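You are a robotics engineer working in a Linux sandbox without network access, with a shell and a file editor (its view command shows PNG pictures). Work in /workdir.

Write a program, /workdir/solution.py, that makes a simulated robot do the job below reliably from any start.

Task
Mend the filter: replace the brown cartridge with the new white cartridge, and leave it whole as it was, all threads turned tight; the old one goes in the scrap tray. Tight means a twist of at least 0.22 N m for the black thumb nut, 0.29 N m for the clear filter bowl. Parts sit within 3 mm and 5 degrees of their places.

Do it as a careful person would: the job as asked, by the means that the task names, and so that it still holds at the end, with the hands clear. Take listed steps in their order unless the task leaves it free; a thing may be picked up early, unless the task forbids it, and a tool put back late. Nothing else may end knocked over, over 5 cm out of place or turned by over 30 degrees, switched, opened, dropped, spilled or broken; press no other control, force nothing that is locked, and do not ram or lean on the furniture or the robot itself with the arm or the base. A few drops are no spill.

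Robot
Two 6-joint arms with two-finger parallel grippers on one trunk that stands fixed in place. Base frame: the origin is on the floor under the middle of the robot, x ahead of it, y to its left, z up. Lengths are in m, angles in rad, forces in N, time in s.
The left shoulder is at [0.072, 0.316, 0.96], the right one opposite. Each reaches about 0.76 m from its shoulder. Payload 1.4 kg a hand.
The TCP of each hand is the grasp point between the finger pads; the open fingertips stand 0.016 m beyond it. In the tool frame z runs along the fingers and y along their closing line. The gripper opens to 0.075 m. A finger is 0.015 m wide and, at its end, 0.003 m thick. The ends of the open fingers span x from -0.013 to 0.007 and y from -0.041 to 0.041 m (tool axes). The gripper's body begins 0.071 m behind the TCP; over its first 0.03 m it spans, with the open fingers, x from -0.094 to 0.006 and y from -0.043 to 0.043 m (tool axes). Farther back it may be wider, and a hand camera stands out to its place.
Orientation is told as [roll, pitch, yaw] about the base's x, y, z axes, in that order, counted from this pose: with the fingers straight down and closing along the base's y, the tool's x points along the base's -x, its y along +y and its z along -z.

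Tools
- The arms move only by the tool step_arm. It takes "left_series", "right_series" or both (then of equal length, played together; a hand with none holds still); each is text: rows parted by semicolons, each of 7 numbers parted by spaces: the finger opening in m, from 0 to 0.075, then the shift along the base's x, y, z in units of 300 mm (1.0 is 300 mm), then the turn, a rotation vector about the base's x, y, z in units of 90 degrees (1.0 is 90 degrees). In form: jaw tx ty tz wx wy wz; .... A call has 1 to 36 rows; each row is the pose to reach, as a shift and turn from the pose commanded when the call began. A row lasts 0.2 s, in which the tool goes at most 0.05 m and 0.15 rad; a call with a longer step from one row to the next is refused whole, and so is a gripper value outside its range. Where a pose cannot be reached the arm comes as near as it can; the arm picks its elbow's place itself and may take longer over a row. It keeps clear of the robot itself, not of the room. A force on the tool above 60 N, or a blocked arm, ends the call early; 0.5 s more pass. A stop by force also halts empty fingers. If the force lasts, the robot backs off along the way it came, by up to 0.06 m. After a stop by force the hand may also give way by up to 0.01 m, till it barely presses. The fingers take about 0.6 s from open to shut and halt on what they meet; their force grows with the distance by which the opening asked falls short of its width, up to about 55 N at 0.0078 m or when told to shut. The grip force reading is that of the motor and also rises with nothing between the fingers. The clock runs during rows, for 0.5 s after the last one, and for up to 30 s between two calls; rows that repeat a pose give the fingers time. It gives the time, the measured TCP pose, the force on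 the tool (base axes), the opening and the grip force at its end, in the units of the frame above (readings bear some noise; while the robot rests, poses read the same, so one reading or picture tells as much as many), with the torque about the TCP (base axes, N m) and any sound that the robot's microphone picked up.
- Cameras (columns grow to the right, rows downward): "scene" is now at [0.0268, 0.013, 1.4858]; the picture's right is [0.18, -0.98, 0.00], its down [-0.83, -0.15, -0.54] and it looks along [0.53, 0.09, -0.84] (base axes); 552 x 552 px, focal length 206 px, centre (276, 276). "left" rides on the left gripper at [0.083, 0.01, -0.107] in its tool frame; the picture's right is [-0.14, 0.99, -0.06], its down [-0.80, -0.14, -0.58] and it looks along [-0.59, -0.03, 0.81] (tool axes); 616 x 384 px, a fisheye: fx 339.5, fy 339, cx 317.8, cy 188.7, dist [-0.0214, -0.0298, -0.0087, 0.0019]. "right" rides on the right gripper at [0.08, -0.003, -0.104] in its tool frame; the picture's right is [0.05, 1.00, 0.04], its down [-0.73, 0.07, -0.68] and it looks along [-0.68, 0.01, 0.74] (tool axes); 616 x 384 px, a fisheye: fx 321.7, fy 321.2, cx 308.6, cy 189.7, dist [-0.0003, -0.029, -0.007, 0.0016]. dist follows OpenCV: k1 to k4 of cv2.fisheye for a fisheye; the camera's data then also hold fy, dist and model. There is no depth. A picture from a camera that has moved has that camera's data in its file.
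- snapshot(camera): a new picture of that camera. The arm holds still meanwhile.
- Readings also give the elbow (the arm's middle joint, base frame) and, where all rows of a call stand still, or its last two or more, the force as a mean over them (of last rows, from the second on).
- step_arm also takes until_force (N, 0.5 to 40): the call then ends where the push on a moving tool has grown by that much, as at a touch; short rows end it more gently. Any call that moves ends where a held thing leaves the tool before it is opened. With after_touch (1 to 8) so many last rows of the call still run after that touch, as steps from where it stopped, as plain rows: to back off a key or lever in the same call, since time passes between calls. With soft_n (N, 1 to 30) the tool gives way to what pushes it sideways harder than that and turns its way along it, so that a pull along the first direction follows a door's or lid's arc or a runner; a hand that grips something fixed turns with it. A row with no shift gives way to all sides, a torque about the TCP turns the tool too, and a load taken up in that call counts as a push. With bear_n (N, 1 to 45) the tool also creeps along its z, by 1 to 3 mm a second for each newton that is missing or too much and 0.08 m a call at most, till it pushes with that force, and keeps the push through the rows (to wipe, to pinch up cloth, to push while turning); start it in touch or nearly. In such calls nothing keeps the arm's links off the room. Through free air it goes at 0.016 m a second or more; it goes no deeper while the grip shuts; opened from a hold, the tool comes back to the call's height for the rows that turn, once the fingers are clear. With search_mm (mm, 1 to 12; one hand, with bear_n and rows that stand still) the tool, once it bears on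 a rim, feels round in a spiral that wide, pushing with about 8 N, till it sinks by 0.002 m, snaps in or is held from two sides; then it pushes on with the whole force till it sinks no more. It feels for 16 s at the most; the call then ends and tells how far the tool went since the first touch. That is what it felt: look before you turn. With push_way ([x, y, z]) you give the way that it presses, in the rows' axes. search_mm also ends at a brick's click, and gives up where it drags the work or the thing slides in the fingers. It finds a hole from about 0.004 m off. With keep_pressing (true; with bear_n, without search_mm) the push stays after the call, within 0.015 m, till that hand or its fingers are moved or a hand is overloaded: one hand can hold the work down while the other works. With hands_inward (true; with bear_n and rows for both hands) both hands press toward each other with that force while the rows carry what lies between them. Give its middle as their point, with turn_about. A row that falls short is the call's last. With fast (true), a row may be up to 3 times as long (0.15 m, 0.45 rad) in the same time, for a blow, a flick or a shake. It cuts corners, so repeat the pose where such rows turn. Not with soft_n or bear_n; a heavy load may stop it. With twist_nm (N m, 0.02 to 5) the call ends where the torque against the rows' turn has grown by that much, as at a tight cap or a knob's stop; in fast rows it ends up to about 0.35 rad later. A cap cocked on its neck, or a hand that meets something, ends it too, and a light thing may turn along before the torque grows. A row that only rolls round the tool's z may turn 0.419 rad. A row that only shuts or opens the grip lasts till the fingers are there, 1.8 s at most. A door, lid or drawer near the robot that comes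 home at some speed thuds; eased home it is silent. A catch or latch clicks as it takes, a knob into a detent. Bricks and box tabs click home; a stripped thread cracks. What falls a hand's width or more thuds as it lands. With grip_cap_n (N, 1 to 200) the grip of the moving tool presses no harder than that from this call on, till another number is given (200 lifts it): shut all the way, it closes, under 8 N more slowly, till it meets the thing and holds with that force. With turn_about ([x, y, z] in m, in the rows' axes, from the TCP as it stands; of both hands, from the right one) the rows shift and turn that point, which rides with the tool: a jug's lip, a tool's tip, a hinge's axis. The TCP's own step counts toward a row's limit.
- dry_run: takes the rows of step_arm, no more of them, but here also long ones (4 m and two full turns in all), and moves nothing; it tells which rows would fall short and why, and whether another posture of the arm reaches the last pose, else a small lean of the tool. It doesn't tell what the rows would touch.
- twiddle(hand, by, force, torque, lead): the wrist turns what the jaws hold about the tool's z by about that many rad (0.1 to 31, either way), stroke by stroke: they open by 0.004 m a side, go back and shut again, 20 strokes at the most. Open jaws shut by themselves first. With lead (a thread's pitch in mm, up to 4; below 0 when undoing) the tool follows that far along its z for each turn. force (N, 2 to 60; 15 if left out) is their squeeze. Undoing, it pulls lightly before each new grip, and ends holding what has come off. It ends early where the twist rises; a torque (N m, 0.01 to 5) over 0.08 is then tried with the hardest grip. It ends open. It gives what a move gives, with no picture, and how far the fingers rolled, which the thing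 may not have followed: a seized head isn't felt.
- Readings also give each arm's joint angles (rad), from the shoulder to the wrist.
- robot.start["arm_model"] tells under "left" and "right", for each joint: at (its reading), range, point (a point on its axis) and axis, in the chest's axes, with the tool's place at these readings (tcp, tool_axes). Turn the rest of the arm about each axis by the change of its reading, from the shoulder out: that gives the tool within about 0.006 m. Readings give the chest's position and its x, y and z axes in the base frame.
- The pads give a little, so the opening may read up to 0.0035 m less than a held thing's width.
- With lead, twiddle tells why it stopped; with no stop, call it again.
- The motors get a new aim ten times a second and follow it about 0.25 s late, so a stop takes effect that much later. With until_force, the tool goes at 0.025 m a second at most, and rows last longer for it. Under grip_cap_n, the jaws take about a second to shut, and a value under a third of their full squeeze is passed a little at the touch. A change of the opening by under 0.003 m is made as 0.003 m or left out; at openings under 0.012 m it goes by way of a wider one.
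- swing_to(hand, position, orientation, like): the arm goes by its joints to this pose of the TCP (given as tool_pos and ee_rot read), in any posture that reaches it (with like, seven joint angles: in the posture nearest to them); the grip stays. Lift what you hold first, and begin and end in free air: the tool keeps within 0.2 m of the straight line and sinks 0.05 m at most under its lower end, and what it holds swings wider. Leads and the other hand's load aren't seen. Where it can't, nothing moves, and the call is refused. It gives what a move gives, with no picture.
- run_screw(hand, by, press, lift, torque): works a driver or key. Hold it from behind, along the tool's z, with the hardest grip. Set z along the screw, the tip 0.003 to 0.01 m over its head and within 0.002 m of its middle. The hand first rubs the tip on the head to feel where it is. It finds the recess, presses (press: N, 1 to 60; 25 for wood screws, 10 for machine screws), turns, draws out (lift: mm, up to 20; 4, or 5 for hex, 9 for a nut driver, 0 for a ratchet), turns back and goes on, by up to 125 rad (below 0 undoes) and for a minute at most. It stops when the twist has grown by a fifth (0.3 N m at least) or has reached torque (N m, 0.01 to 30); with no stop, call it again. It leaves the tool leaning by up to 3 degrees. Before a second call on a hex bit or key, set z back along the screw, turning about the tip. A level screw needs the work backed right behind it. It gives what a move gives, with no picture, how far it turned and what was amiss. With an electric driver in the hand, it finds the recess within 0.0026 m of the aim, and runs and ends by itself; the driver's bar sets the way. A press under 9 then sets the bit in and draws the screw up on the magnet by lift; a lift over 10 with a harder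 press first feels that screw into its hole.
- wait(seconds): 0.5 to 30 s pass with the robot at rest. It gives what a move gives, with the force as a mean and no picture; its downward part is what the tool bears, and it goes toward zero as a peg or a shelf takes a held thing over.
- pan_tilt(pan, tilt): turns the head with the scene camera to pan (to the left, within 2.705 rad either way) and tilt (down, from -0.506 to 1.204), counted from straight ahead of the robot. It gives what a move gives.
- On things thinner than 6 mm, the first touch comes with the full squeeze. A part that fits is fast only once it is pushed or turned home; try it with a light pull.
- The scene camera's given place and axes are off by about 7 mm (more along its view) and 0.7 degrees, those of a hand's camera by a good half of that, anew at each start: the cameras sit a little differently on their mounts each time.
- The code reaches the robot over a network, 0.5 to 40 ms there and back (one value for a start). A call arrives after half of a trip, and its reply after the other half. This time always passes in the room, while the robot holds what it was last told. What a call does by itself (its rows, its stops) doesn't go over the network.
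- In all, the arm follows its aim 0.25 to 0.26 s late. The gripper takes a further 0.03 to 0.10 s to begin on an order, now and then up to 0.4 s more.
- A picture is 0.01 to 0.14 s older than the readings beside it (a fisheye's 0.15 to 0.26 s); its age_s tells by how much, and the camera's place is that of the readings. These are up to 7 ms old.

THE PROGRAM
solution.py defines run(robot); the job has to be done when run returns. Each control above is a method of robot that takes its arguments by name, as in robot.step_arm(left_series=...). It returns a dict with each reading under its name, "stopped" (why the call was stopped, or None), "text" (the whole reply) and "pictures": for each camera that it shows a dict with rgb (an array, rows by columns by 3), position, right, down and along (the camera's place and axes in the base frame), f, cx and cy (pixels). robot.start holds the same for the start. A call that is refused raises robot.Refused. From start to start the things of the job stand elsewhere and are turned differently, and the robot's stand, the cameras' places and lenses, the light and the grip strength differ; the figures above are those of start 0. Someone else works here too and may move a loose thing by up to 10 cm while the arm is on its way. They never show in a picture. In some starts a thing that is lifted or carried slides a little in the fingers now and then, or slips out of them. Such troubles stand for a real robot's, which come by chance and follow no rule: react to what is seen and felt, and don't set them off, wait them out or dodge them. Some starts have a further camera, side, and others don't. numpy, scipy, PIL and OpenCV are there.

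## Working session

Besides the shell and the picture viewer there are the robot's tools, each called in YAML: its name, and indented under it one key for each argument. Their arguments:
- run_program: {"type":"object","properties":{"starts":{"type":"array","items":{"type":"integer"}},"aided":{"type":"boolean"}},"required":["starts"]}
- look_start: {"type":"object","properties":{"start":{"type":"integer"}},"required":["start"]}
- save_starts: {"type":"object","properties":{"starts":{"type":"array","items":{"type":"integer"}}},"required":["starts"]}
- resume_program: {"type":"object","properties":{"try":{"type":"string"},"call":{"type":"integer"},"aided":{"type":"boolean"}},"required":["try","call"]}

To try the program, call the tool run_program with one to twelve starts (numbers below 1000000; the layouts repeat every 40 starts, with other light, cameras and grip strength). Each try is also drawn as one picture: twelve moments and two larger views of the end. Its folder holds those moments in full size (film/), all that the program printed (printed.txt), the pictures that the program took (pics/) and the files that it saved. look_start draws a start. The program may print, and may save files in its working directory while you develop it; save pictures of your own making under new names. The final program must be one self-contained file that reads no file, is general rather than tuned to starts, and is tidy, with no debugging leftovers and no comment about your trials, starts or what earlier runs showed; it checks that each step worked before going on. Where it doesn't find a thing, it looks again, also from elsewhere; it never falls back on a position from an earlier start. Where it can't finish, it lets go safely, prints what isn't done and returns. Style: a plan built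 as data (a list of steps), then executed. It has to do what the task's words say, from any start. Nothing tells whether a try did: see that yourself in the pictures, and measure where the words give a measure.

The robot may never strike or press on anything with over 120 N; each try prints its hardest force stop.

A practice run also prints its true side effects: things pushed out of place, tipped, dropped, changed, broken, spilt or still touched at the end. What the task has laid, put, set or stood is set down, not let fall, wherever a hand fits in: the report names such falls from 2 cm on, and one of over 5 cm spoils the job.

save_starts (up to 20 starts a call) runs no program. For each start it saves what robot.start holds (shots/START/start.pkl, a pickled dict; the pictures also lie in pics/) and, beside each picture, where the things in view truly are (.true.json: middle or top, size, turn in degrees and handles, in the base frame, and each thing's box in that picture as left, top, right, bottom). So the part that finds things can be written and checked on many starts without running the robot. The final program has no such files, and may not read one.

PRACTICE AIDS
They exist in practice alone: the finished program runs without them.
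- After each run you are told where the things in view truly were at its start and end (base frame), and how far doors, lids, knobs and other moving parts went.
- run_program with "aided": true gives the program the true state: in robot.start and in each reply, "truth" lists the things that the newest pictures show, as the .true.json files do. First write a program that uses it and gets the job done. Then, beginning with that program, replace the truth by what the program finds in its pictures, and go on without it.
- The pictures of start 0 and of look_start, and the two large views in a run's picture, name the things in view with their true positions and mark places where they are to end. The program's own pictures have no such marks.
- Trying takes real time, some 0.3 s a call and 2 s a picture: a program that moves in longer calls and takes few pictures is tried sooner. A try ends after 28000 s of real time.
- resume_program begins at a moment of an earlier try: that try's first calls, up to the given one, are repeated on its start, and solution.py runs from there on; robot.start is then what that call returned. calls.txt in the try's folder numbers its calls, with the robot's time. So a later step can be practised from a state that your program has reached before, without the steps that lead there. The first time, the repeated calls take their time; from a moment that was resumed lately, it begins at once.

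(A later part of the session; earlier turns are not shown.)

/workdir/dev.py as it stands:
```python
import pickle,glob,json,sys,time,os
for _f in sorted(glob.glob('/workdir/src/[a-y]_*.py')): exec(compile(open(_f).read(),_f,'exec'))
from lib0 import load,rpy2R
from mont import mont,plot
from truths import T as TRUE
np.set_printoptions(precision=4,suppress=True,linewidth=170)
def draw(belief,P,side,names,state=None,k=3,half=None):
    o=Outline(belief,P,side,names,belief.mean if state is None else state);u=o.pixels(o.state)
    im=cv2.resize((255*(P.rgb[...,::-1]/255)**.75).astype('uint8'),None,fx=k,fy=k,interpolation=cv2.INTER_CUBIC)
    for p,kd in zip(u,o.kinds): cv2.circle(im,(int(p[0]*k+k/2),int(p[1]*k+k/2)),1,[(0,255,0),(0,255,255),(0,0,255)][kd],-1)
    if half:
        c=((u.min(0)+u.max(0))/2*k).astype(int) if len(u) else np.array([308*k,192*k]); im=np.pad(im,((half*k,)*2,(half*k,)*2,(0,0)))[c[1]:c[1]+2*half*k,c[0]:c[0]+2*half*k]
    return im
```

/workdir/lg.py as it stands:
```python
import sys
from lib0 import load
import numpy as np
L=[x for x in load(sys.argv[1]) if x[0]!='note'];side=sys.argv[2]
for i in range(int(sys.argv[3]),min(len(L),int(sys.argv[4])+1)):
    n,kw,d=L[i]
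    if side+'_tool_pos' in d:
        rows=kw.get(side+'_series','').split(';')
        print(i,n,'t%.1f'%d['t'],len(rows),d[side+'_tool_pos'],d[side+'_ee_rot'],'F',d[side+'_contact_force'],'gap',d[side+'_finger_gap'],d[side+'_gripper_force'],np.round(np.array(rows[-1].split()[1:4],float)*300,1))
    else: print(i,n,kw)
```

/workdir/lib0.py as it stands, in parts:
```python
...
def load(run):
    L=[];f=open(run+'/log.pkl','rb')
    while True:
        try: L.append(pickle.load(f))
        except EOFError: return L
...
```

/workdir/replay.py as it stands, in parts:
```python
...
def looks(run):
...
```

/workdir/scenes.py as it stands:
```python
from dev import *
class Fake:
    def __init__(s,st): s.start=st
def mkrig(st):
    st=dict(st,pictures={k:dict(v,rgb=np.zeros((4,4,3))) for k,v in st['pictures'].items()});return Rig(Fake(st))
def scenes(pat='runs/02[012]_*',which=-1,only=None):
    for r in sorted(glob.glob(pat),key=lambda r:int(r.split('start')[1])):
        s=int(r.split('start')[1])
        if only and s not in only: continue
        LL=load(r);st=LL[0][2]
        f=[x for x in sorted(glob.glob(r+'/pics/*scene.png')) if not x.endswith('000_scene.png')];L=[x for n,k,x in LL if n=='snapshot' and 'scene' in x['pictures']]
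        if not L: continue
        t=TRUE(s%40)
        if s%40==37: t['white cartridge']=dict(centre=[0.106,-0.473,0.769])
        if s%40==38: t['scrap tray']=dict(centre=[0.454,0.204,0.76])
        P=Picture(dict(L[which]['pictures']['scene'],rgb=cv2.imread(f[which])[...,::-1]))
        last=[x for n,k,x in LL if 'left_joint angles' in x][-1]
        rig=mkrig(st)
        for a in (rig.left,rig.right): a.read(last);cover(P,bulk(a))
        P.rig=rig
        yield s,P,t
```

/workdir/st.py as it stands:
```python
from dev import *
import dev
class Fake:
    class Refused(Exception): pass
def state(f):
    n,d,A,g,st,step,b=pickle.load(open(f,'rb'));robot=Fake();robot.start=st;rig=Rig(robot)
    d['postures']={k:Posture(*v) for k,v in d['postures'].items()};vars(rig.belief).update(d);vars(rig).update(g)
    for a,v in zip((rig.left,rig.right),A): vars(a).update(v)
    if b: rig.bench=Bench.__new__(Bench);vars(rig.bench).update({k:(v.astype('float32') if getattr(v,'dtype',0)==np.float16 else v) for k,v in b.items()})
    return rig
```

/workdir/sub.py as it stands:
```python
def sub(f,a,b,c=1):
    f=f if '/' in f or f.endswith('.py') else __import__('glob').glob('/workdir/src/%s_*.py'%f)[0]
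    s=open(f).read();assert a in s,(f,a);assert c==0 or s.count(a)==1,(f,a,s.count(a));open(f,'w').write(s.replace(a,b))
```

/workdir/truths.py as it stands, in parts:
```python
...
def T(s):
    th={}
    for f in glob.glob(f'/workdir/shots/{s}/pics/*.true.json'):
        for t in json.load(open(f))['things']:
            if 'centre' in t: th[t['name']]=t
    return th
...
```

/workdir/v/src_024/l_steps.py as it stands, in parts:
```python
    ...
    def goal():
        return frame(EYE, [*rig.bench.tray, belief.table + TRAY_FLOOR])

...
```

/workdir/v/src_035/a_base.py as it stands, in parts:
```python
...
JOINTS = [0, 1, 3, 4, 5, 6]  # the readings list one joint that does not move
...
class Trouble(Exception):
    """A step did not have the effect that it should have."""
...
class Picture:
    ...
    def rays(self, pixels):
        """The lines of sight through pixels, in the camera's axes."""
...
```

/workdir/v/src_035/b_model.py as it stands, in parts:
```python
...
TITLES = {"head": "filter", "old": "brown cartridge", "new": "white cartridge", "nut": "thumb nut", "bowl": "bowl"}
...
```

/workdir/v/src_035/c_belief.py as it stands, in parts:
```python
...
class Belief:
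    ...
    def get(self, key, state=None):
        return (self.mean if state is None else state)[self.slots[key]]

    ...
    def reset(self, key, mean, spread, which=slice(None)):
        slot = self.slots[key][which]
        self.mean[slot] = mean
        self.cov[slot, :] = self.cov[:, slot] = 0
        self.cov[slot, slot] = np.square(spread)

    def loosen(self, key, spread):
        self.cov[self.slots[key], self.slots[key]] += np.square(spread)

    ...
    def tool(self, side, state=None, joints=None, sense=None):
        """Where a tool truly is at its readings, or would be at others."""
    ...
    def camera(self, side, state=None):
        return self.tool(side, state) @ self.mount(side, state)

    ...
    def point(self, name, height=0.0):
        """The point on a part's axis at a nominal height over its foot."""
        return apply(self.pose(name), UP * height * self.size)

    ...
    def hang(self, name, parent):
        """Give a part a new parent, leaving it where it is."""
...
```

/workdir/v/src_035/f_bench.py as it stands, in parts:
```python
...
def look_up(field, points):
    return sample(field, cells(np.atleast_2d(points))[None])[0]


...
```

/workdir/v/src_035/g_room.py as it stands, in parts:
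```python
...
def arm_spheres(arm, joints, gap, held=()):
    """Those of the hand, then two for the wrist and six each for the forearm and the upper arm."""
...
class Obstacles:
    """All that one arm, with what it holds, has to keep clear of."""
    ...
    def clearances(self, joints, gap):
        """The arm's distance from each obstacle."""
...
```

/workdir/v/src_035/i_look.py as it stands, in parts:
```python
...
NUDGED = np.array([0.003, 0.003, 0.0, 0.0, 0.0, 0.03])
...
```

```bash
cd /workdir && python lg.py runs/035_start35 left 86 97; awk '/^#/{n=substr($1,2)+0; if(n>=88&&n<=97)print}' runs/035_start35/out.txt | sed 's/  */ /g' | cut -c1-190; grep -h "leant" runs/0[23]*/out.txt | cut -c1-150; ls runs/035_start35/film; echo; python lg.py runs/035_start36 left 412 432;  awk '/^#/{n=substr($1,2)+0; if(n>=412&&n<=448)print}' runs/035_start36/out.txt | sed 's/  */ /g; s/ | .*//' | cut -c1-190
```

```text
86 step_arm t184.8 17 [0.4367, 0.2815, 0.851] [0.014, -0.019, 1.698] F [7.4, 0.6, -1.5] gap 0.053 11.5 [ 6.6 -3.2 13.4]
87 step_arm t190.6 17 [0.4408, 0.2805, 0.8565] [-0.002, -0.018, 1.703] F [8.3, 0.8, -1.3] gap 0.0532 11.8 [-0.1 -0.   0.5]
88 step_arm t191.8 1 [0.4408, 0.2802, 0.8561] [-0.001, -0.017, 1.712] F [8.1, 0.8, -0.3] gap 0.0528 32.2 [0. 0. 0.]
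89 step_arm t193.6 6 [0.4407, 0.2807, 0.8624] [0.007, -0.019, 1.703] F [-1.3, -0.1, -3.6] gap 0.0528 31.7 [ 4.9  2.2 13.2]
90 step_arm t195.3 6 [0.4404, 0.2803, 0.8705] [0.01, -0.019, 1.703] F [-0.2, -1.3, -4.2] gap 0.0528 31.9 [-0.4 -0.   8. ]
91 step_arm t197.7 9 [0.4364, 0.2802, 0.9352] [0.021, -0.021, 1.703] F [-1.1, -0.3, -4.8] gap 0.0528 31.4 [-6.5 -0.5 63.4]
92 snapshot {'camera': 'left'}
93 step_arm t201.7 16 [0.4319, 0.4985, 0.8281] [0.021, -0.019, 1.936] F [-7.1, -5.4, -1.2] gap 0.0528 31.5 [  -2.2  221.2 -121.4]
94 snapshot {'camera': 'left'}
95 step_arm t203.2 4 [0.4327, 0.4976, 0.8193] [0.019, -0.017, 1.935] F [1.5, 1.2, 2.7] gap 0.0528 31.7 [ -8.4  -8.1 -17.1]
96 step_arm t204.7 5 [0.4329, 0.4986, 0.8123] [0.019, -0.016, 1.935] F [-0.3, -0.1, 5.5] gap 0.0528 32.0 [ -1.3   0.8 -13.3]
97 step_arm t205.5 1 [0.4326, 0.4992, 0.8129] [0.019, -0.017, 1.937] F [-4.0, -3.5, -1.8] gap 0.0528 31.2 [ 6.3  5.6 17.5]
#90 t195 comes_off bowl -> True
#90 t195 choose_parking nut -> [0.488 0.388 0.7363]
#90 t195 choose_parking bowl -> [0.44 0.496 0.7363]
#92 t198 look l bowl 0.65/207 [ 1.0 -0.0 1.9] hand [ 2.1 -0.1 -76.9 -1.3 -2.5] head [ 0.2 -0.5 122.7 4.4 3.7] || bowl [0.438, 0.285, 0.907] y-142 t0
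#92 t198 choose_yaw bowl -> 1.9763
#93 t202 TEXT None ['the left forearm leant on something, up to 9 N']
#94 t202 look l bowl 0.66/214 [ 0.1 0.0 -0.1] hand [ 2.1 -0.1 -76.8 -2.1 -2.6] head [ -2.3 220.2 16.3 6.9 2.2] || bowl [0.433, 0.505, 0.799] y-128 t0
#96 t205 lower bowl -> 0.0004
#93 t202   TEXT None ['the left forearm leant on something, up to 9 N']
00_0s.png
01_33s.png
02_60s.png
03_102s.png
04_151s.png
05_228s.png
06_294s.png
07_418s.png
08_585s.png
09_771s.png
10_860s.png
11_968s.png

412 step_arm t915.9 4 [0.3928, 0.0161, 0.8447] [0.052, -0.159, 0.438] F [-0.9, 0.1, 0.0] gap 0.075 0.2 [-0.1 -2.   6.7]
413 step_arm t918.0 1 [0.3926, 0.0166, 0.8446] [0.054, -0.159, 0.438] F [3.3, -3.9, 1.5] gap 0.0548 32.9 [0. 0. 0.]
414 step_arm t920.2 6 [0.3939, 0.0158, 0.8846] [0.019, -0.174, 0.442] F [-2.4, 2.0, -0.1] gap 0.0525 30.3 [  6.3 -10.1  57.6]
415 step_arm t921.8 5 [0.3931, 0.0157, 0.8834] [0.023, -0.173, 0.44] F [-5.7, 5.4, 4.8] gap 0.0525 29.5 [ -5.6   2.9 -37.3]
416 step_arm t923.3 5 [0.3933, 0.016, 0.8833] [0.023, -0.173, 0.441] F [-4.3, 4.1, 6.4] gap 0.0525 29.7 [ 1.   1.6 -4.4]
417 step_arm t924.9 5 [0.3926, 0.0148, 0.8833] [0.023, -0.173, 0.438] F [-7.2, 6.2, 6.2] gap 0.0525 29.7 [-0.8 -1.8 -1.7]
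418 step_arm t926.4 5 [0.3936, 0.016, 0.8829] [0.023, -0.173, 0.44] F [-6.7, 5.8, 7.8] gap 0.0525 29.7 [ 1.7  1.1 -1.7]
419 step_arm t928.0 5 [0.3937, 0.0157, 0.8829] [0.025, -0.173, 0.44] F [-9.5, 8.0, 7.2] gap 0.0525 30.0 [ 0.4 -0.4 -1.7]
420 snapshot {'camera': 'left'}
421 step_arm t934.1 8 [0.3967, 0.0134, 0.9175] [0.017, -0.176, 0.44] F [-0.2, 0.6, -0.2] gap 0.0044 0.1 [ 0.8 -0.  74.7]
422 swing_to t934.9 1 [0.3967, 0.0133, 0.9175] [0.017, -0.176, 0.44] F [0.2, 1.3, -0.1] gap 0.0 42.4 []
423 wait t936.4 1 [0.3967, 0.0133, 0.9175] [0.017, -0.176, 0.44] F [-1.0, 0.7, -0.3] gap 0.0 42.6 []
424 step_arm t937.1 1 [0.3975, 0.0133, 0.9175] [0.014, -0.178, 0.441] F [-1.2, 0.4, 0.0] gap 0.0 43.0 [ 3.8 -1.8 -1.5]
425 step_arm t938.3 1 [0.3991, 0.0119, 0.9175] [0.007, -0.182, 0.443] F [-1.8, 0.6, 0.8] gap 0.0748 0.0 [0. 0. 0.]
426 step_arm t940.2 7 [0.3903, 0.009, 0.961] [0.024, -0.173, 0.438] F [-8.8, 8.8, -5.7] gap 0.0748 0.0 [-9.9 -3.8 39.5]
427 step_arm t943.6 14 [0.3274, 0.0761, 0.9621] [0.04, -0.285, -0.765] F [5.7, -4.4, 2.7] gap 0.0748 0.0 [-66.5  66.   11.6]
428 snapshot {'camera': 'left'}
429 step_arm t947.7 10 [0.3764, 0.0211, 0.8819] [0.065, -0.281, -0.162] F [-5.0, 7.1, -0.8] gap 0.0748 0.1 [ 57.2 -57.4 -87.2]
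430 snapshot {'camera': 'left'}
431 step_arm t949.8 6 [0.3912, 0.0211, 0.8375] [0.063, -0.284, -0.168] F [-0.4, -1.4, 3.0] gap 0.0748 0.0 [  8.3   9.3 -53.4]
432 step_arm t951.1 4 [0.389, 0.0213, 0.8423] [0.063, -0.283, -0.171] F [1.0, -0.4, -2.8] gap 0.0748 0.0 [ 2.2 -6.  28.1]
#420 t928 look l head 0.10/693 0.18/694 0.28/647 0.64/623 [10.2 2.6 37.6] new[-0.5 0.7] nut[102.7] bowl[34.2] hand [ -23.4 6.6 -142.2 57.2 161.1] head [ 0.0 0.0 0.0 22.0 8.9] || head [0.39, 
#421 t934 TEXT stopped in row 5 (left hand): the held thing left the tool; the commanded pose is now the measured one ['stopped in row 5 (left hand): the held thing left the tool; the comman
#422 t935 TROUBLE Trouble('stopped in row 5 (left hand): the held thing left the tool; the commanded pose is now the measured one') send<play<follow<glide<reach<check_grip<take<shift_part<mo
#426 t940 take_stock -> None
#428 t944 search l head True 2 first 0.63/351 top 0.64/416 0.63/351 table [ 0.391 0.003 0. 0. 0. -1.306] || head [0.387, 0.017, 0.796] y-73 t0
#428 t944 choose_grip head -> [-0.1316 0.3 ]
#430 t948 look l head 0.66/587 [-0.5 0.6 -0.2] new[-0.5 0.7] nut[102.7] bowl[34.2] || head [0.387, 0.017, 0.796] y-73 t0
#433 t951 look l head 0.66/704 [ 0.2 -0.3 0.1] new[-0.5 0.7] nut[102.7] bowl[34.2] || head [0.387, 0.017, 0.796] y-73 t0
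#436 t954 look l head 0.67/690 [-0.3 0.2 -0.2] new[-0.5 0.7] nut[102.7] bowl[34.2] hand [-27.0 -0.4 -99.3 -4.0 295.3] head [0.0 0.0 0.0 6.5 4.0] || head [0.385, 0.019, 0.811] y-73 t1
#436 t954 choose_yaw head -> None
#438 t960 look l head 0.64/691 [-0.0 -0.0 0.0] new[-0.5 0.7] nut[102.7] bowl[34.2] hand [-27.0 -0.4 -99.3 -4.3 295.2] head [ 0.0 0.0 0.0 6.2 -2.7] || head [0.421, 0.001, 0.811] y-159 t1
#443 t966 lower head -> -0.0008
#447 t970 look l head 0.66/539 [0.7 1.2 0.4] new[-0.5 0.7] nut[102.7] bowl[34.2] || head [0.421, 0.001, 0.796] y-159 t0
#447 t970 STEP 14 take the hands away real 1910 cpu 77 size 0.997 table 0.7381
#448 t976 DONE head [0.421, 0.001, 0.796] y-159 t0
```

```bash
cd /workdir && ls runs/035_start35/pics | head -5; python mont.py /tmp/m.png 2 1.2 runs/035_start35/film/05_228s.png $(ls runs/035_start35/pics/*scene.png | sed -n 2p); cat > t15.py <<'E'
from st import *
rig=state('runs/035_start35/s5.pkl');b=rig.belief;arm=rig.left
L=load('runs/035_start35')
E=[e for e in L if isinstance(e[2],dict) and 'left_joint angles' in e[2] and abs(e[2].get('t',0)-200)<4]
for e in E: print(e[0],e[2]['t'],e[2]['left_joint angles'],e[2]['left_elbow'],e[2]['right_joint angles'],e[2]['right_elbow'])
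js=[np.array(e[2]['left_joint angles'])[JOINTS] for e in E]
ob=Obstacles(rig,arm,['bowl'])
for j in np.linspace(js[0],js[1],6):
    print(ob.clearances(j,.053)[:7]); 
print(arm_spheres(arm,js[1],.053)[33:41])
E
python t15.py
```

```text
000_left.json
000_left.png
000_right.json
000_right.png
000_scene.json
step_arm 197.7 [-0.056, 0.412, 0.0, 1.503, 1.25, 1.59, 1.648] [0.1849, 0.3071, 1.202] [1.194, 1.375, 0.0, 0.677, 0.443, 1.768, -1.765] [0.1631, -0.0408, 1.0109]
step_arm 201.7 [-0.583, 0.731, 0.0, 1.433, 0.993, 1.593, 1.353] [0.2239, 0.408, 1.156] [1.194, 1.375, 0.0, 0.677, 0.443, 1.766, -1.765] [0.1631, -0.0408, 1.0109]
step_arm 203.2 [-0.581, 0.745, 0.0, 1.447, 0.965, 1.592, 1.354] [0.2259, 0.4091, 1.154] [1.194, 1.375, 0.0, 0.677, 0.443, 1.766, -1.765] [0.1631, -0.0408, 1.0109]
[0.182  0.157  0.2875 0.1706 0.2503 0.1979 0.0416]
[0.1622 0.1372 0.2677 0.157  0.2196 0.2059 0.0683]
[0.1416 0.1562 0.2738 0.1499 0.1749 0.1925 0.0861]
[0.1202 0.1983 0.3172 0.1497 0.1286 0.1864 0.112 ]
[0.0981 0.1873 0.3626 0.1637 0.0761 0.1783 0.1302]
[0.0753 0.2009 0.4097 0.1896 0.025  0.16   0.1437]
[[0.4692 0.5655 0.9939 0.04  ]
 [0.4943 0.582  0.9934 0.04  ]
 [0.4213 0.5383 1.0693 0.04  ]
 [0.3847 0.5141 1.0961 0.04  ]
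 [0.3481 0.49   1.123  0.04  ]
 [0.3114 0.4658 1.1498 0.04  ]
 [0.2748 0.4416 1.1766 0.04  ]
 [0.2382 0.4175 1.2035 0.04  ]]
```

View /tmp/m.png

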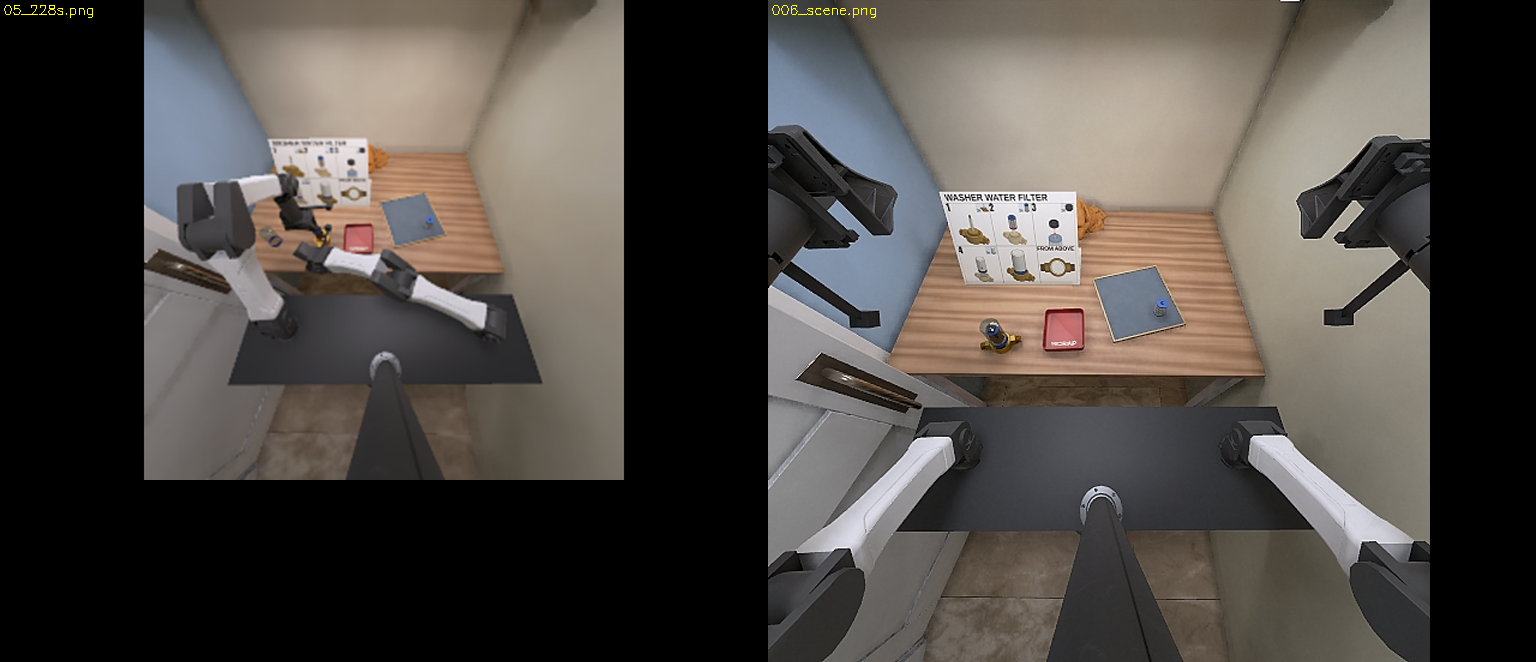

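```bash
cd /workdir && cat > t15.py <<'E'
from st import *
J=json.load(open('runs/035_start35/pics/006_scene.json'));J={k:np.array(v) for k,v in J.items()}
def ray(u,v): return J['along']+J['right']*(u-J['cx'])/J['f']+J['down']*(v-J['cy'])/J['f']
def at(u,v,k,val): u=(u-768)/1.2;v=v/1.2;r=ray(u,v);return J['position']+r*(val-J['position'][k])/r[k]
print('table corner',at(886,374,2,.736),at(937,225,2,.736),at(1264,375,2,.736))
for y in (.64,.66): print('plate',at(820,353,1,y),at(797,381,1,y),at(920,396,1,y),'frame',at(770,285,1,y),at(885,362,1,y))
for y in (.58,.6): print('handle',at(835,375,1,y),at(920,407,1,y))
L=load('runs/035_start35')
for e in L:
    if isinstance(e[2],dict):
        for t in e[2].get('truth') or []:
            if 'door' in str(t)[:60]: print(str(t)[:400]);raise SystemExit
E
python t15.py; python -c "
from truths import T
import collections
print(type(T)); 
for k,v in (T.items() if hasattr(T,'items') else enumerate(T)):
    for n,t in v.items():
        if 'door' in n: print(k,n,t.get('centre'),str(t.get('handles') or t.get('handle'))[:150])
" | head -30; sed -n '/^class Bench/,$p' src/f_bench.py
```

```text
table corner [0.3005 0.6593 0.736 ] [1.     0.7242 0.736 ] [ 0.2972 -0.5087  0.736 ]
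plate [0.2709 0.64   0.9531] [0.2007 0.64   0.9639] [0.2751 0.64   0.5813] frame [0.3481 0.64   1.0993] [0.3223 0.64   0.7791]
plate [0.2786 0.66   0.9366] [0.2062 0.66   0.9477] [0.2829 0.66   0.5531] frame [0.3582 0.66   1.0873] [0.3316 0.66   0.7571]
handle [0.2186 0.58   0.9514] [0.2207 0.58   0.648 ]
handle [0.2253 0.6    0.9331] [0.2275 0.6    0.6193]
<class 'function'>
class Bench:
    """Where the table is bare, and how far each place is from the trays, the leaflet and the walls."""

    def __init__(self, picture, height):
        view = TopView(picture, height)
        from_tray, open_view = distance_to(view.scrap_tray()), view.shown & ~view.plate
        tint = np.dstack([view.red, view.blue])
        tint -= np.median(tint[view.plate & view.shown & (np.abs(GRID[..., 1]) < 0.25)], 0)
        warmth = tint[..., 0] - tint[..., 1]
        beside_tray = (np.abs(from_tray - 0.04) < 0.025) & (warmth > 0.3) & open_view
        if beside_tray.sum() < 100:
            raise Trouble("the table is not to be seen")
        wood_tint, wood_light = np.median(tint[beside_tray], 0), np.median(view.light[beside_tray])
        likeness = (tint @ [1, 1j]) / (wood_tint @ [1, 1j])
        woody = (likeness.real > 0.62) & (np.abs(np.angle(likeness)) < 0.4) & (view.light > wood_light - 0.9)
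        woody &= open_view
        along, depth = self.table_axes(view.light, woody, open_view, from_tray)
        wood = np.any([piece for piece in patches(woody & (depth > 0) & (from_tray > 0), 0.008)
                       if piece.sum() * CELL ** 2 > 0.008], 0)
        self.top = hull([wood])
        jutting = np.clip(0.02 - depth, 0.02, 0.07)  # the door's frame and handle, in front of the table
        self.from_walls = np.float32(np.minimum(along - along[wood].min(), along[wood].max() - along) - jutting)

        self.filter_places = filter_places(
            picture, height, open_view & (distance_to(self.top) < -0.02) & (blurred(wood, 0.1) > 0.25))
        if not self.filter_places:
            raise Trouble("the filter is not to be seen")
        eye, place = picture.pose[:3, 3], self.filter_places[0]
        tip = eye[:2] + (place - eye[:2]) * (eye[2] - height) / (eye[2] - height - 0.13)
        behind_filter = hull([norm(GRID - place) < 0.085, norm(GRID - tip) < 0.055])

        other = open_view & (depth > 0) & (self.from_walls > 0) & ~woody & ~behind_filter & (from_tray > 0.01)
        self.mat = hull(patches(other & (warmth < 0) & self.top, 0.012)[:1])
        self.from_mat = distance_to(self.mat) - 0.014
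        self.from_leaflet = distance_to(hull(patches(other & (self.from_mat > 0) & self.top, 0.012)[:1]))
        self.from_edges = -distance_to((wood | (behind_filter & self.top)) & ~view.plate)
        self.from_tray = distance_to(TopView(picture, height + TRAY_RIM / 2).scrap_tray())

    @staticmethod
    def table_axes(light, woody, open_view, from_tray):
        """Each cell's place along the wood's grain, and how far it lies behind the front edge."""
        by_y, by_x = np.gradient(light)
        grain = np.angle(((by_x + 1j * by_y) ** 2)[distance_to(woody) < -0.02].sum()) / 2
        nearer = cells(GRID - 3 * CELL * level(grain)[:2])
        drop = woody * np.clip(light - sample(np.where(open_view, light, 9), nearer) - 0.25, 0, 0.3)
        edges = []
        for angle in grain + np.linspace(-0.1, 0.1, 21):
            rows = np.round((GRID @ level(angle)[:2] + 1) / CELL).astype(int)
            strength = np.bincount(rows.ravel(), drop.ravel())[:rows[from_tray < 0].min() + 3]
            edges.append((strength.max(), angle, strength.argmax() * CELL - 1))
        _, angle, edge = max(edges)
        return GRID @ level(angle + np.pi / 2)[:2], GRID @ level(angle)[:2] - edge + CELL

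    def floor(self, place):
        """How high over the table a thing stands at a place."""
        if look_up(self.from_tray, place) < 0:
            return TRAY_FLOOR
        return MAT_TOP if look_up(self.from_mat, place) < -0.009 else 0.0

    @property
    def tray(self):
        return GRID[self.from_tray < 0].mean(0)

    def bare(self, places):
        """How far places are from all that is not bare table."""
        fields = self.from_edges, self.from_tray, self.from_mat, self.from_leaflet
        return np.min([look_up(field, places) for field in fields], 0)

    def bar(self, place):
        """Note that something is in the way about a place."""
        self.from_edges = np.minimum(self.from_edges, np.float32(norm(GRID - place[:2]) + 0.02))

    def follow_tray(self, picture, height):
        """Shift the tray to where a picture shows it, if only in part, and tell whether that was only a little.

        A little is the scene camera's error, and so holds for the whole table.
        """
        view = TopView(picture, height + 0.9 * TRAY_RIM)
        left, top, width, depth = cv2.boundingRect(np.uint8(self.from_tray < 0))
        shape = np.float32(self.from_tray[top:top + depth, left:left + width] < 0)
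        agreement = cv2.matchTemplate(np.float32(view.shown * (2 * view.scrap_tray() - 1)), shape, cv2.TM_CCORR)
        shift = CELL * (np.argwhere(agreement > 0.97 * agreement.max()).mean(0)[::-1] - [left, top])
        little = norm(shift) < 0.04
        for field in [self.from_tray] + int(little) * [self.from_walls, self.from_edges, self.from_mat, self.from_leaflet]:
            field[:] = sample(field, cells(GRID - shift))
        return little

Traceback (most recent call last):
  File "<string>", line 5, in <module>
    for k,v in (T.items() if hasattr(T,'items') else enumerate(T)):
                                                     ~~~~~~~~~^^^
TypeError: 'function' object is not iterable
```

```bash
cd /workdir && python mont.py /tmp/m.png 2 0.6 runs/035_start35/fit0092.jpg runs/035_start35/fit0094.jpg; python - <<'E'
from st import *
L=load('runs/035_start35')
for e in L:
    if isinstance(e[2],dict) and 'leant' in e[2].get('text',''):
        print(e[2]['text'][:900]); print([ [round(float(x),2) for x in r.split()[1:]] for r in e[1]['left_series'].split(';')])
E
```

```text
t: 201.7
left_tool_pos: [0.4319, 0.4985, 0.8281]
left_ee_rot: [0.021, -0.019, 1.936]
left_contact_force: [-7.1, -5.4, -1.2]
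left_mean force: [-7.9, -5.45, -0.69]
left_torque: [-0.01, 0.07, 0.11]
left_finger_gap: 0.0528
left_gripper_force: 31.5
left_joint angles: [-0.583, 0.731, 0.0, 1.433, 0.993, 1.593, 1.353]
left_elbow: [0.2239, 0.408, 1.156]
right_tool_pos: [0.3752, 0.2937, 0.7733]
right_ee_rot: [-0.62, 0.272, 2.805]
right_contact_force: [0.5, 2.8, 0.1]
right_mean force: [0.55, 3.16, 0.46]
right_torque: [-0.07, 0.09, -0.02]
right_finger_gap: 0.0239
right_gripper_force: 56.5
right_joint angles: [1.194, 1.375, 0.0, 0.677, 0.443, 1.766, -1.765]
right_elbow: [0.1631, -0.0408, 1.0109]
left joints allow a turn about the tool's z of: [3.491, -0.698]
the left forearm leant on something, up to 9 N
chest position: [-0.0001, -0.0001, 0.96]
chest axes: [[1.0, 0.0, 0.0], [0.0, 1.0, 0.0], [0.0, 0.0
[[-0.01, 0.09, -0.04, 0.0, 0.02, 0.04], [-0.01, 0.17, -0.04, -0.0, 0.02, 0.09], [-0.02, 0.26, -0.04, -0.0, 0.02, 0.13], [-0.04, 0.34, -0.04, -0.0, 0.02, 0.17], [-0.06, 0.42, -0.04, -0.0, 0.02, 0.21], [-0.08, 0.5, -0.04, -0.0, 0.02, 0.25], [-0.11, 0.57, -0.04, -0.0, 0.02, 0.3], [-0.14, 0.66, -0.04, 0.0, 0.0, 0.32], [-0.09, 0.68, -0.12, 0.0, 0.0, 0.27], [-0.06, 0.7, -0.18, 0.0, 0.0, 0.23], [-0.03, 0.72, -0.26, 0.0, 0.0, 0.2], [-0.01, 0.73, -0.33, -0.0, -0.0, 0.16], [-0.01, 0.74, -0.4, -0.0, 0.01, 0.14], [-0.01, 0.74, -0.4, -0.0, 0.01, 0.14], [-0.01, 0.74, -0.4, -0.0, 0.01, 0.14], [-0.01, 0.74, -0.4, -0.0, 0.01, 0.14]]
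```

View /tmp/m.png

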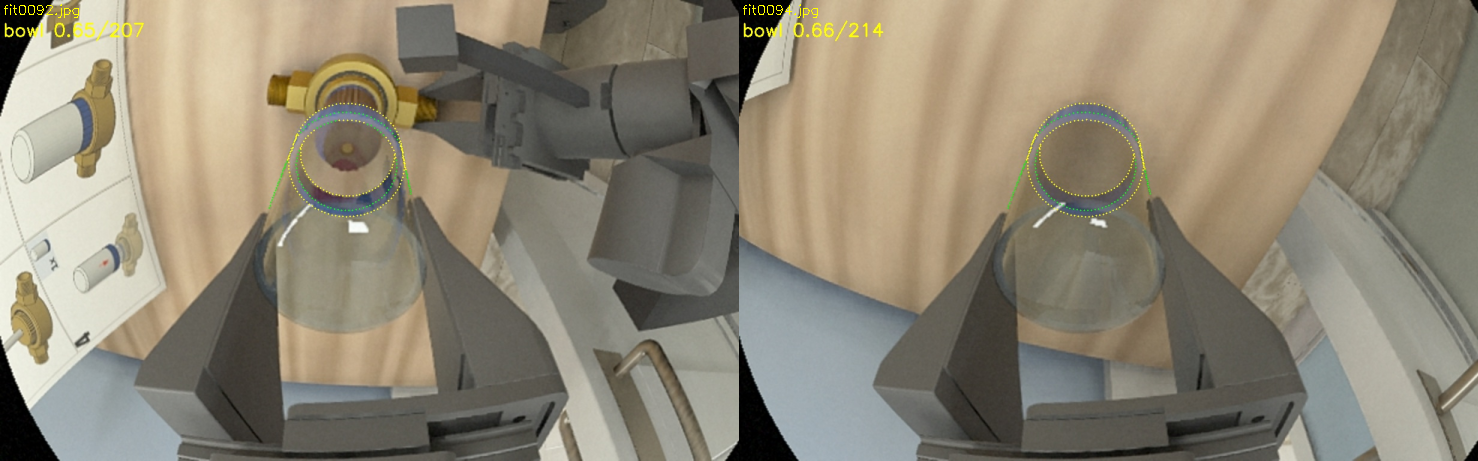

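```bash
cd /workdir && cat > t15.py <<'E'
from replay import *
from st import state
for kw,get,T in looks('runs/035_start35'):
    if kw['n']==94:
        rig,P=get();B=rig.belief;C=B.camera('left')
        for u,v in [(745,240),(850,295),(1000,345),(1100,363),(1170,368),(1260,290)]:
            r=C[:3,:3]@P.rays(np.array([[(u-739)/1.2,v/1.2]]))[0];print(C[:3,3]+r*(B.table-C[2,3])/r[2])
        print(B.tool('left')[:3,3])
b=state('runs/035_start35/s5.pkl').bench
print([look_up(b.from_walls,np.array([x,.55]))+.55 for x in (.2,.3,.4,.5,.6)])
E
python t15.py; grep -h -o "hall door[^|]*" runs/035_start35/out.txt | head -2
```

```text
[0.7576 0.6652 0.7363]
[0.6028 0.6755 0.7363]
[0.4629 0.6833 0.7363]
[0.3784 0.6814 0.7363]
[0.3173 0.6746 0.7363]
[0.2877 0.5698 0.7363]
[0.4401 0.4951 0.8294]
[array([0.6008], dtype=float32), array([0.648], dtype=float32), array([0.6482], dtype=float32), array([0.647], dtype=float32), array([0.6457], dtype=float32)]
```

```bash
cd /workdir && sed -n 90,96p runs/035_start35/calls.txt | cut -c1-80; cat > solution.py <<'E'
def run(robot):
    def go(tag, rows):
        r=robot.step_arm(left_series=";".join("0 "+" ".join(map(str,x)) for x in rows))
        print(tag,r['left_tool_pos'],r['left_contact_force'],[l for l in r['text'].split('\n') if 'leant' in l])
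        return 'leant' in r['text']
    go('still',[[0]*6]*2)
    for k in range(8):
        if go('y',[[0,.025,0,0,0,0]]*3): break
E
```

```text
90 195.3 s step_arm
91 197.7 s step_arm
92 197.7 s snapshot
93 201.7 s step_arm
94 201.7 s snapshot
95 203.2 s step_arm
96 204.7 s step_arm
```

resume_program:
  try: "035_start35"
  call: 93
  aided: true

```text
start 35: the program ran to its end; ended at 212 s after 9 calls; force stops 0; side effects: filter head is still touched; filter bowl is still touched; picture: runs/036_start35/film.png
truly, at the start (base frame, m): brass filter head middle [0.393, 0.321, 0.791], turned -77.0 degrees; white cartridge middle [0.514, -0.208, 0.772], turned 140.0 degrees; black thumb nut middle [0.393, 0.321, 0.842], turned -77.0 degrees; clear filter bowl middle [0.393, 0.321, 0.816], turned 8.0 degrees; brown cartridge middle [0.393, 0.321, 0.807], turned -77.0 degrees; scrap tray top [0.443, 0.12, 0.74], turned -88.0 degrees; scrap tray middle [0.443, 0.12, 0.749], turned -88.0 degrees; filter parts tray middle [0.565, -0.134, 0.743], turned -75.0 degrees
truly, at the end (base frame, m): brass filter head middle [0.438, 0.286, 0.791], turned -5.0 degrees; white cartridge middle [0.514, -0.208, 0.772], turned 140.0 degrees; black thumb nut middle [0.438, 0.286, 0.842], turned -5.0 degrees; clear filter bowl middle [0.44, 0.566, 0.801], turned -129.0 degrees; brown cartridge middle [0.438, 0.286, 0.807], turned -5.0 degrees; scrap tray top [0.443, 0.12, 0.74], turned -88.0 degrees; scrap tray middle [0.443, 0.12, 0.749], turned -88.0 degrees; filter leaflet middle [0.741, 0.291, 0.872], turned -90.0 degrees
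still [0.432, 0.4984, 0.8283] [-7.8, -5.2, -0.9] []
y [0.436, 0.5065, 0.8302] [-8.4, -6.9, -0.3] []
y [0.4375, 0.5147, 0.8299] [-8.0, -5.8, -1.3] []
y [0.4373, 0.5228, 0.8304] [-8.3, -7.3, -0.1] []
y [0.4387, 0.5283, 0.8304] [-9.2, -8.3, -0.1] []
y [0.4378, 0.5372, 0.8295] [-9.0, -8.3, -0.6] []
y [0.4386, 0.5445, 0.8312] [-9.8, -8.5, -2.1] []
y [0.4375, 0.5521, 0.8303] [-10.2, -8.6, -0.4] []
y [0.4374, 0.5601, 0.8303] [-7.7, -9.2, -0.9] []
```

```bash
cd /workdir && python - <<'E'
from st import *
L=load('runs/035_start35')
for e in L:
    if isinstance(e[2],dict) and 'leant' in e[2].get('text',''):
        rows=[[float(x) for x in r.split()[1:]] for r in e[1]['left_series'].split(';')]
open('solution.py','w').write('''import numpy as np
from scipy.spatial.transform import Rotation as R
ROWS=np.array(%r)
def run(robot):
    p=np.zeros(6)
    for k,x in enumerate(ROWS[:13]):
        d=np.r_[x[:3]-p[:3],(R.from_rotvec(x[3:]*np.pi/2)*R.from_rotvec(p[3:]*np.pi/2).inv()).as_rotvec()/np.pi*2];p=x
        r=robot.step_arm(left_series=";".join(["0 "+" ".join("%%.5f"%%v for v in d)]*2))
        hit=[l for l in r['text'].split('\\n') if 'leant' in l]
        print(k+1,r['left_tool_pos'],r['left_contact_force'],hit)
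        if hit: robot.snapshot(camera='scene');robot.snapshot(camera='right')
'''%rows)
E
```

```text
(no output)
```

resume_program:
  try: "035_start35"
  call: 92
  aided: true

```text
start 35: the program ran to its end; ended at 210 s after 19 calls; force stops 0; side effects: filter head is still touched; filter bowl is still touched; picture: runs/037_start35/film.png
truly, at the start (base frame, m): brass filter head middle [0.393, 0.321, 0.791], turned -77.0 degrees; white cartridge middle [0.514, -0.208, 0.772], turned 140.0 degrees; black thumb nut middle [0.393, 0.321, 0.842], turned -77.0 degrees; clear filter bowl middle [0.393, 0.321, 0.816], turned 8.0 degrees; brown cartridge middle [0.393, 0.321, 0.807], turned -77.0 degrees; scrap tray top [0.443, 0.12, 0.74], turned -88.0 degrees; scrap tray middle [0.443, 0.12, 0.749], turned -88.0 degrees; filter parts tray middle [0.565, -0.134, 0.743], turned -75.0 degrees
truly, at the end (base frame, m): brass filter head middle [0.438, 0.286, 0.791], turned -5.0 degrees; white cartridge middle [0.514, -0.208, 0.772], turned 140.0 degrees; black thumb nut middle [0.438, 0.286, 0.842], turned -5.0 degrees; clear filter bowl middle [0.432, 0.507, 0.8], turned -128.0 degrees; brown cartridge middle [0.438, 0.286, 0.807], turned -5.0 degrees; scrap tray top [0.443, 0.12, 0.74], turned -88.0 degrees; scrap tray middle [0.443, 0.12, 0.749], turned -88.0 degrees; filter leaflet middle [0.741, 0.291, 0.872], turned -90.0 degrees
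1 [0.4367, 0.3065, 0.9345] [1.1, 1.1, -0.9] []
2 [0.4351, 0.3312, 0.9345] [1.0, -0.9, -0.1] []
3 [0.4322, 0.3562, 0.9346] [-1.3, 0.1, -1.8] []
4 [0.4272, 0.3805, 0.9346] [-5.9, -1.7, -1.6] []
5 [0.4207, 0.4047, 0.9348] [-3.5, -1.3, -1.8] []
6 [0.413, 0.4277, 0.9349] [-4.0, -1.9, -2.0] []
7 [0.4034, 0.4509, 0.9349] [-7.2, -3.5, -3.0] []
8 [0.394, 0.4744, 0.9363] [-7.6, -3.9, -3.3] []
9 [0.4071, 0.4822, 0.9125] [-7.3, -5.6, -3.0] ['the left forearm leant on something, up to 5 N']
10 [0.4152, 0.4881, 0.8927] [-7.0, -4.7, -1.6] []
11 [0.4243, 0.4949, 0.8722] [-5.7, -3.8, -0.6] ['the left forearm leant on something, up to 5 N']
12 [0.4292, 0.4974, 0.8503] [-8.0, -4.9, -1.9] ['the left forearm leant on something, up to 5 N']
13 [0.4317, 0.4997, 0.8285] [-7.2, -4.2, -0.8] []
```

```bash
cd /workdir && ls runs/037_start35/pics/*.png | tail -7; python - <<'E'
import cv2,glob
F=sorted(glob.glob('runs/037_start35/pics/*scene.png'))[-3:]
import numpy as np
cv2.imwrite('/tmp/m.png',np.hstack([cv2.resize(cv2.imread(f)[120:400,0:240],None,fx=2,fy=2,interpolation=cv2.INTER_CUBIC) for f in F]))
E
```

```text
runs/037_start35/pics/117_left.png
runs/037_start35/pics/128_scene.png
runs/037_start35/pics/129_right.png
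runs/037_start35/pics/132_scene.png
runs/037_start35/pics/133_right.png
runs/037_start35/pics/135_scene.png
runs/037_start35/pics/136_right.png
```

View /tmp/m.png

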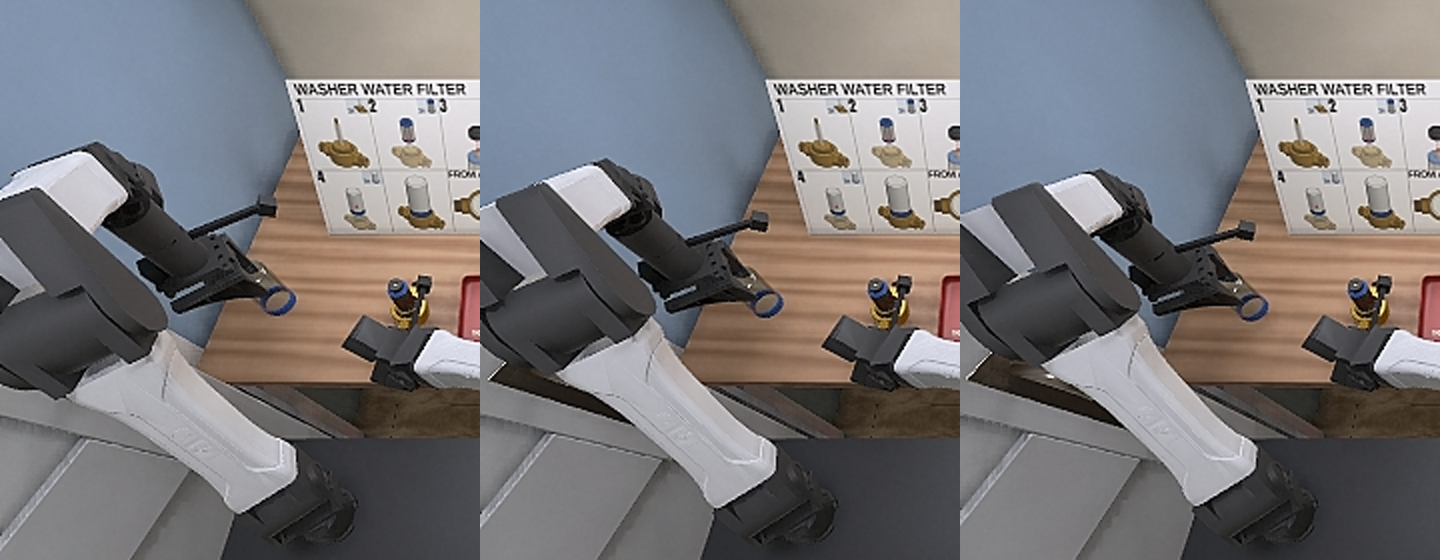

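```bash
cd /workdir && cat > e_.py <<'E'
from sub import sub
sub('j','''def check_grip(rig, arm, name, *others):''','''def note_standing(belief, name, floor):
    belief.hang(name, "table")
    belief.reset(name, [floor, 0, 0], [0.002 * (name != "head"), 0, 0], [2, 3, 4])
    belief.loosen(name, NUDGED)


def check_grip(rig, arm, name, *others):''')
sub('j','''    sunk = (before - belief.point(name))[2]
    if sunk > 0.006:''','''    foot = belief.point(name)
    sunk, floor = before[2] - foot[2], rig.bench.floor(foot)
    if sunk > 0.018 and foot[2] < belief.table + floor + 0.005:
        note_standing(belief, name, floor)
        raise Trouble(f"the {TITLES[name]} has slid down through the fingers")
    if sunk > 0.006:''')
sub('j','''    belief.hang(name, "table")
    belief.reset(name, [goal[2, 3] - belief.table, 0, 0], [0.002 * (name != "head"), 0, 0], [2, 3, 4])
    belief.loosen(name, NUDGED)
    release''','''    note_standing(belief, name, goal[2, 3] - belief.table)
    release''')
E
python e_.py; sed -n '70,120p' trace.py; cat e5.py | head -20; cat src/c_belief.py | sed -n '60,187p'
```

```text
    if LT[0]!=rig.robot.n and r>.15: P('  twist %.2f lag6 %.0f Tz %.2f yaw %.3f Ryaw %.3f'%(r,(L.aim-L.joints)[5]*1e3,rig.reply['left_torque'][2],yaw_of(L.pose),yaw_of(rig.right.pose)))
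    LT[0]=rig.robot.n;return r
def loud(n):
    @wrap(n)
    def _(g,*a,**k):
        r=g(*a,**k);P(' ',n,*[x for x in a if isinstance(x,str)],'->',unseat(r) if np.shape(r)==(4,4) else np.round(r,4) if r is not None and not isinstance(r,bool) else r);return r
for n in('choose_station','choose_parking','choose_grip','choose_yaw','lower','comes_off','take_stock','turn_up','lay_down','let_go_of_head','feel_down_rod'): loud(n)
_call=Rig.call
def call(self,control,**k):
    r=_call(self,control,**k)
    x=[l for l in r['text'].split('\n') if l.split(':')[0].split('_')[0] not in('t','left','right','chest position','chest axes','head pan, tilt') and 'joints allow' not in l]
    if x or r['stopped']: P('  TEXT',r['stopped'],x)
    return r
Rig.call=call
def main(robot):
    global RIG
    rig,first=restore(robot,BLOB) if 'BLOB' in globals() else (newrig(robot),0)
    RIG=rig;t0=time.time()
    for i,step in list(enumerate(PLAN))[first:globals().get('LAST',99)]:
        save(rig,'s%d'%i,i);P('STEP',i,step.title,'real %.0f cpu %.0f'%(time.time()-t0,time.process_time()),'size %.3f table %.4f'%(rig.belief.size,rig.belief.table))
        if 'HOOK' in globals(): HOOK(rig,i)
        if not attempt(rig,traced(step)): P('GAVE UP');give_up(rig,PLAN[i:]);return
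    save(rig,'s%d'%(i+1),i+1);P('DONE',tru(TN))
LAST=5
        self.mean[slot] = mean
        self.cov[slot, :] = self.cov[:, slot] = 0
        self.cov[slot, slot] = np.square(spread)

    def loosen(self, key, spread):
        self.cov[self.slots[key], self.slots[key]] += np.square(spread)

    def put(self, name, parent, mean, spread):
        self.parents[name] = parent
        self.reset(name, mean, spread)

    def adopt(self, fit):
        self.mean, self.cov = fit.mean.copy(), fit.cov.copy()

    def moved(self, side, posture):
        """Take new readings; the play that was seen at the last ones fades with the way."""
        if side in self.postures:
            way = np.abs(posture.joints - self.postures[side].joints)
            turned = np.abs(posture.sense - self.postures[side].sense)
            kept = np.exp(-0.01 - way / 0.6 - way.max() / 2 - 0.15 * turned)
            slot = self.slots[side, "play"]
            self.mean[slot] *= kept
            self.cov[slot, :] *= kept[:, None]
            self.cov[:, slot] *= kept
            self.loosen((side, "play"), ARM_ERRORS["play"][1] * np.sqrt(1 - kept ** 2))
        self.postures[side] = posture

    def tool(self, side, state=None, joints=None, sense=None):
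        """Where a tool truly is at its readings, or would be at others."""
        chain = self.chains[side]
        joints = self.postures[side].joints if joints is None else joints
        sense = self.postures[side].sense if sense is None else sense
        zero, sag, backlash, wrist, _, play = (self.get((side, error), state) for error in ARM_ERRORS)
        true = joints + zero + sag * chain.weight_torques(joints) - backlash * sense + play
        return chain.forward(true) @ nudge(wrist)

    def camera(self, side, state=None):
        return self.tool(side, state) @ self.mount(side, state)

    def mount(self, side, state=None):
        return self.mounts[side] @ nudge(self.get((side, "mount"), state))

    def pose(self, name, state=None):
        """The pose of a part, or of the frame that a parent gives to its parts."""
        if name == "table":
            return frame(EYE, UP * self.get("table", state))
        if name in self.chains:
            return self.tool(name, state) @ frame(FINGERS_DOWN)
        name = "head" if name == "ports" else name
        parent, six = self.parents[name], self.get(name, state)
        if parent in self.parents:
            six[:3] *= self.get("size", state)
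        return self.pose(parent, state) @ seat(six)

    def point(self, name, height=0.0):
        """The point on a part's axis at a nominal height over its foot."""
        return apply(self.pose(name), UP * height * self.size)

    def middle(self, name):
        return self.point(name, length(name) / 2)

    def upright(self, name):
        return self.pose(name)[2, 2] > 0.85

    def borne_by(self, parent):
        """All the parts that hang on a parent, also by way of others."""
        children = [name for name in SHAPES if self.parents.get(name, "head") == parent]
        return [name for child in children for name in (child, *self.borne_by(child))]

    def lineage(self, name):
        """The slots on which a pose depends."""
        if name in self.chains:
            return {(name, error) for error in ARM_ERRORS}
        name = "head" if name == "ports" else name
        return {"table"} if name == "table" else {name, "size"} | self.lineage(self.parents[name])

    def slope(self, function, keys, state):
        """A function's value and its derivative by the state."""
        value = function(state)
        slope = np.zeros(value.shape + state.shape)
        for index in np.concatenate([self.slots[key] for key in keys]):
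            near = state.copy()
            near[index] += 1e-6
            slope[..., index] = (function(near) - value) / 1e-6
        return value, slope

    def hang(self, name, parent):
        """Give a part a new parent, leaving it where it is."""
        def relative(state):
            return unseat(inverse(self.pose(parent, state)) @ self.pose(name, state))

        value, slope = self.slope(relative, self.lineage(name) | self.lineage(parent), self.mean)
        change = np.eye(len(self.mean))
        change[self.slots[name]] = slope
        self.mean[self.slots[name]], self.parents[name] = value, parent
        self.cov = change @ self.cov @ change.T

    def mark_home(self):
        """Keep where the filter stands, so that it shares in all that is learnt later."""
        change = np.eye(len(self.mean))
        change[self.slots["home"]] = change[self.slots["head"]]
        self.mean, self.cov = change @ self.mean, change @ self.cov @ change.T

    def name_ports(self, yaw):
        """The two ports are alike, so the head's x may be taken along whichever is nearer to a yaw."""
        half_turns = np.round((yaw - self.get("head")[5]) / np.pi)
        self.mean[[self.slots["head"][5], self.slots["home"][5]]] += np.pi * half_turns

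    @property
    def has_home(self):
        return self.get("home")[:2].any()

    @property
    def home(self):
        return self.pose("table") @ seat(self.get("home"))

    def posterior(self, state, slopes, errors, weights):
        """Mean and covariance, given measurements that were linearised at state."""
        weighted = slopes.T * weights
        cov = np.linalg.solve(np.eye(len(state)) + self.cov @ weighted @ slopes, self.cov)
        return self.mean + cov @ weighted @ (errors + slopes @ (state - self.mean)), (cov + cov.T) / 2

    def measure(self, function, keys, measured, spread):
        value, slope = self.slope(function, keys, self.mean)
        weights = np.ones(len(value)) / np.square(spread)
        self.mean, self.cov = self.posterior(self.mean, slope, measured - value, weights)
```

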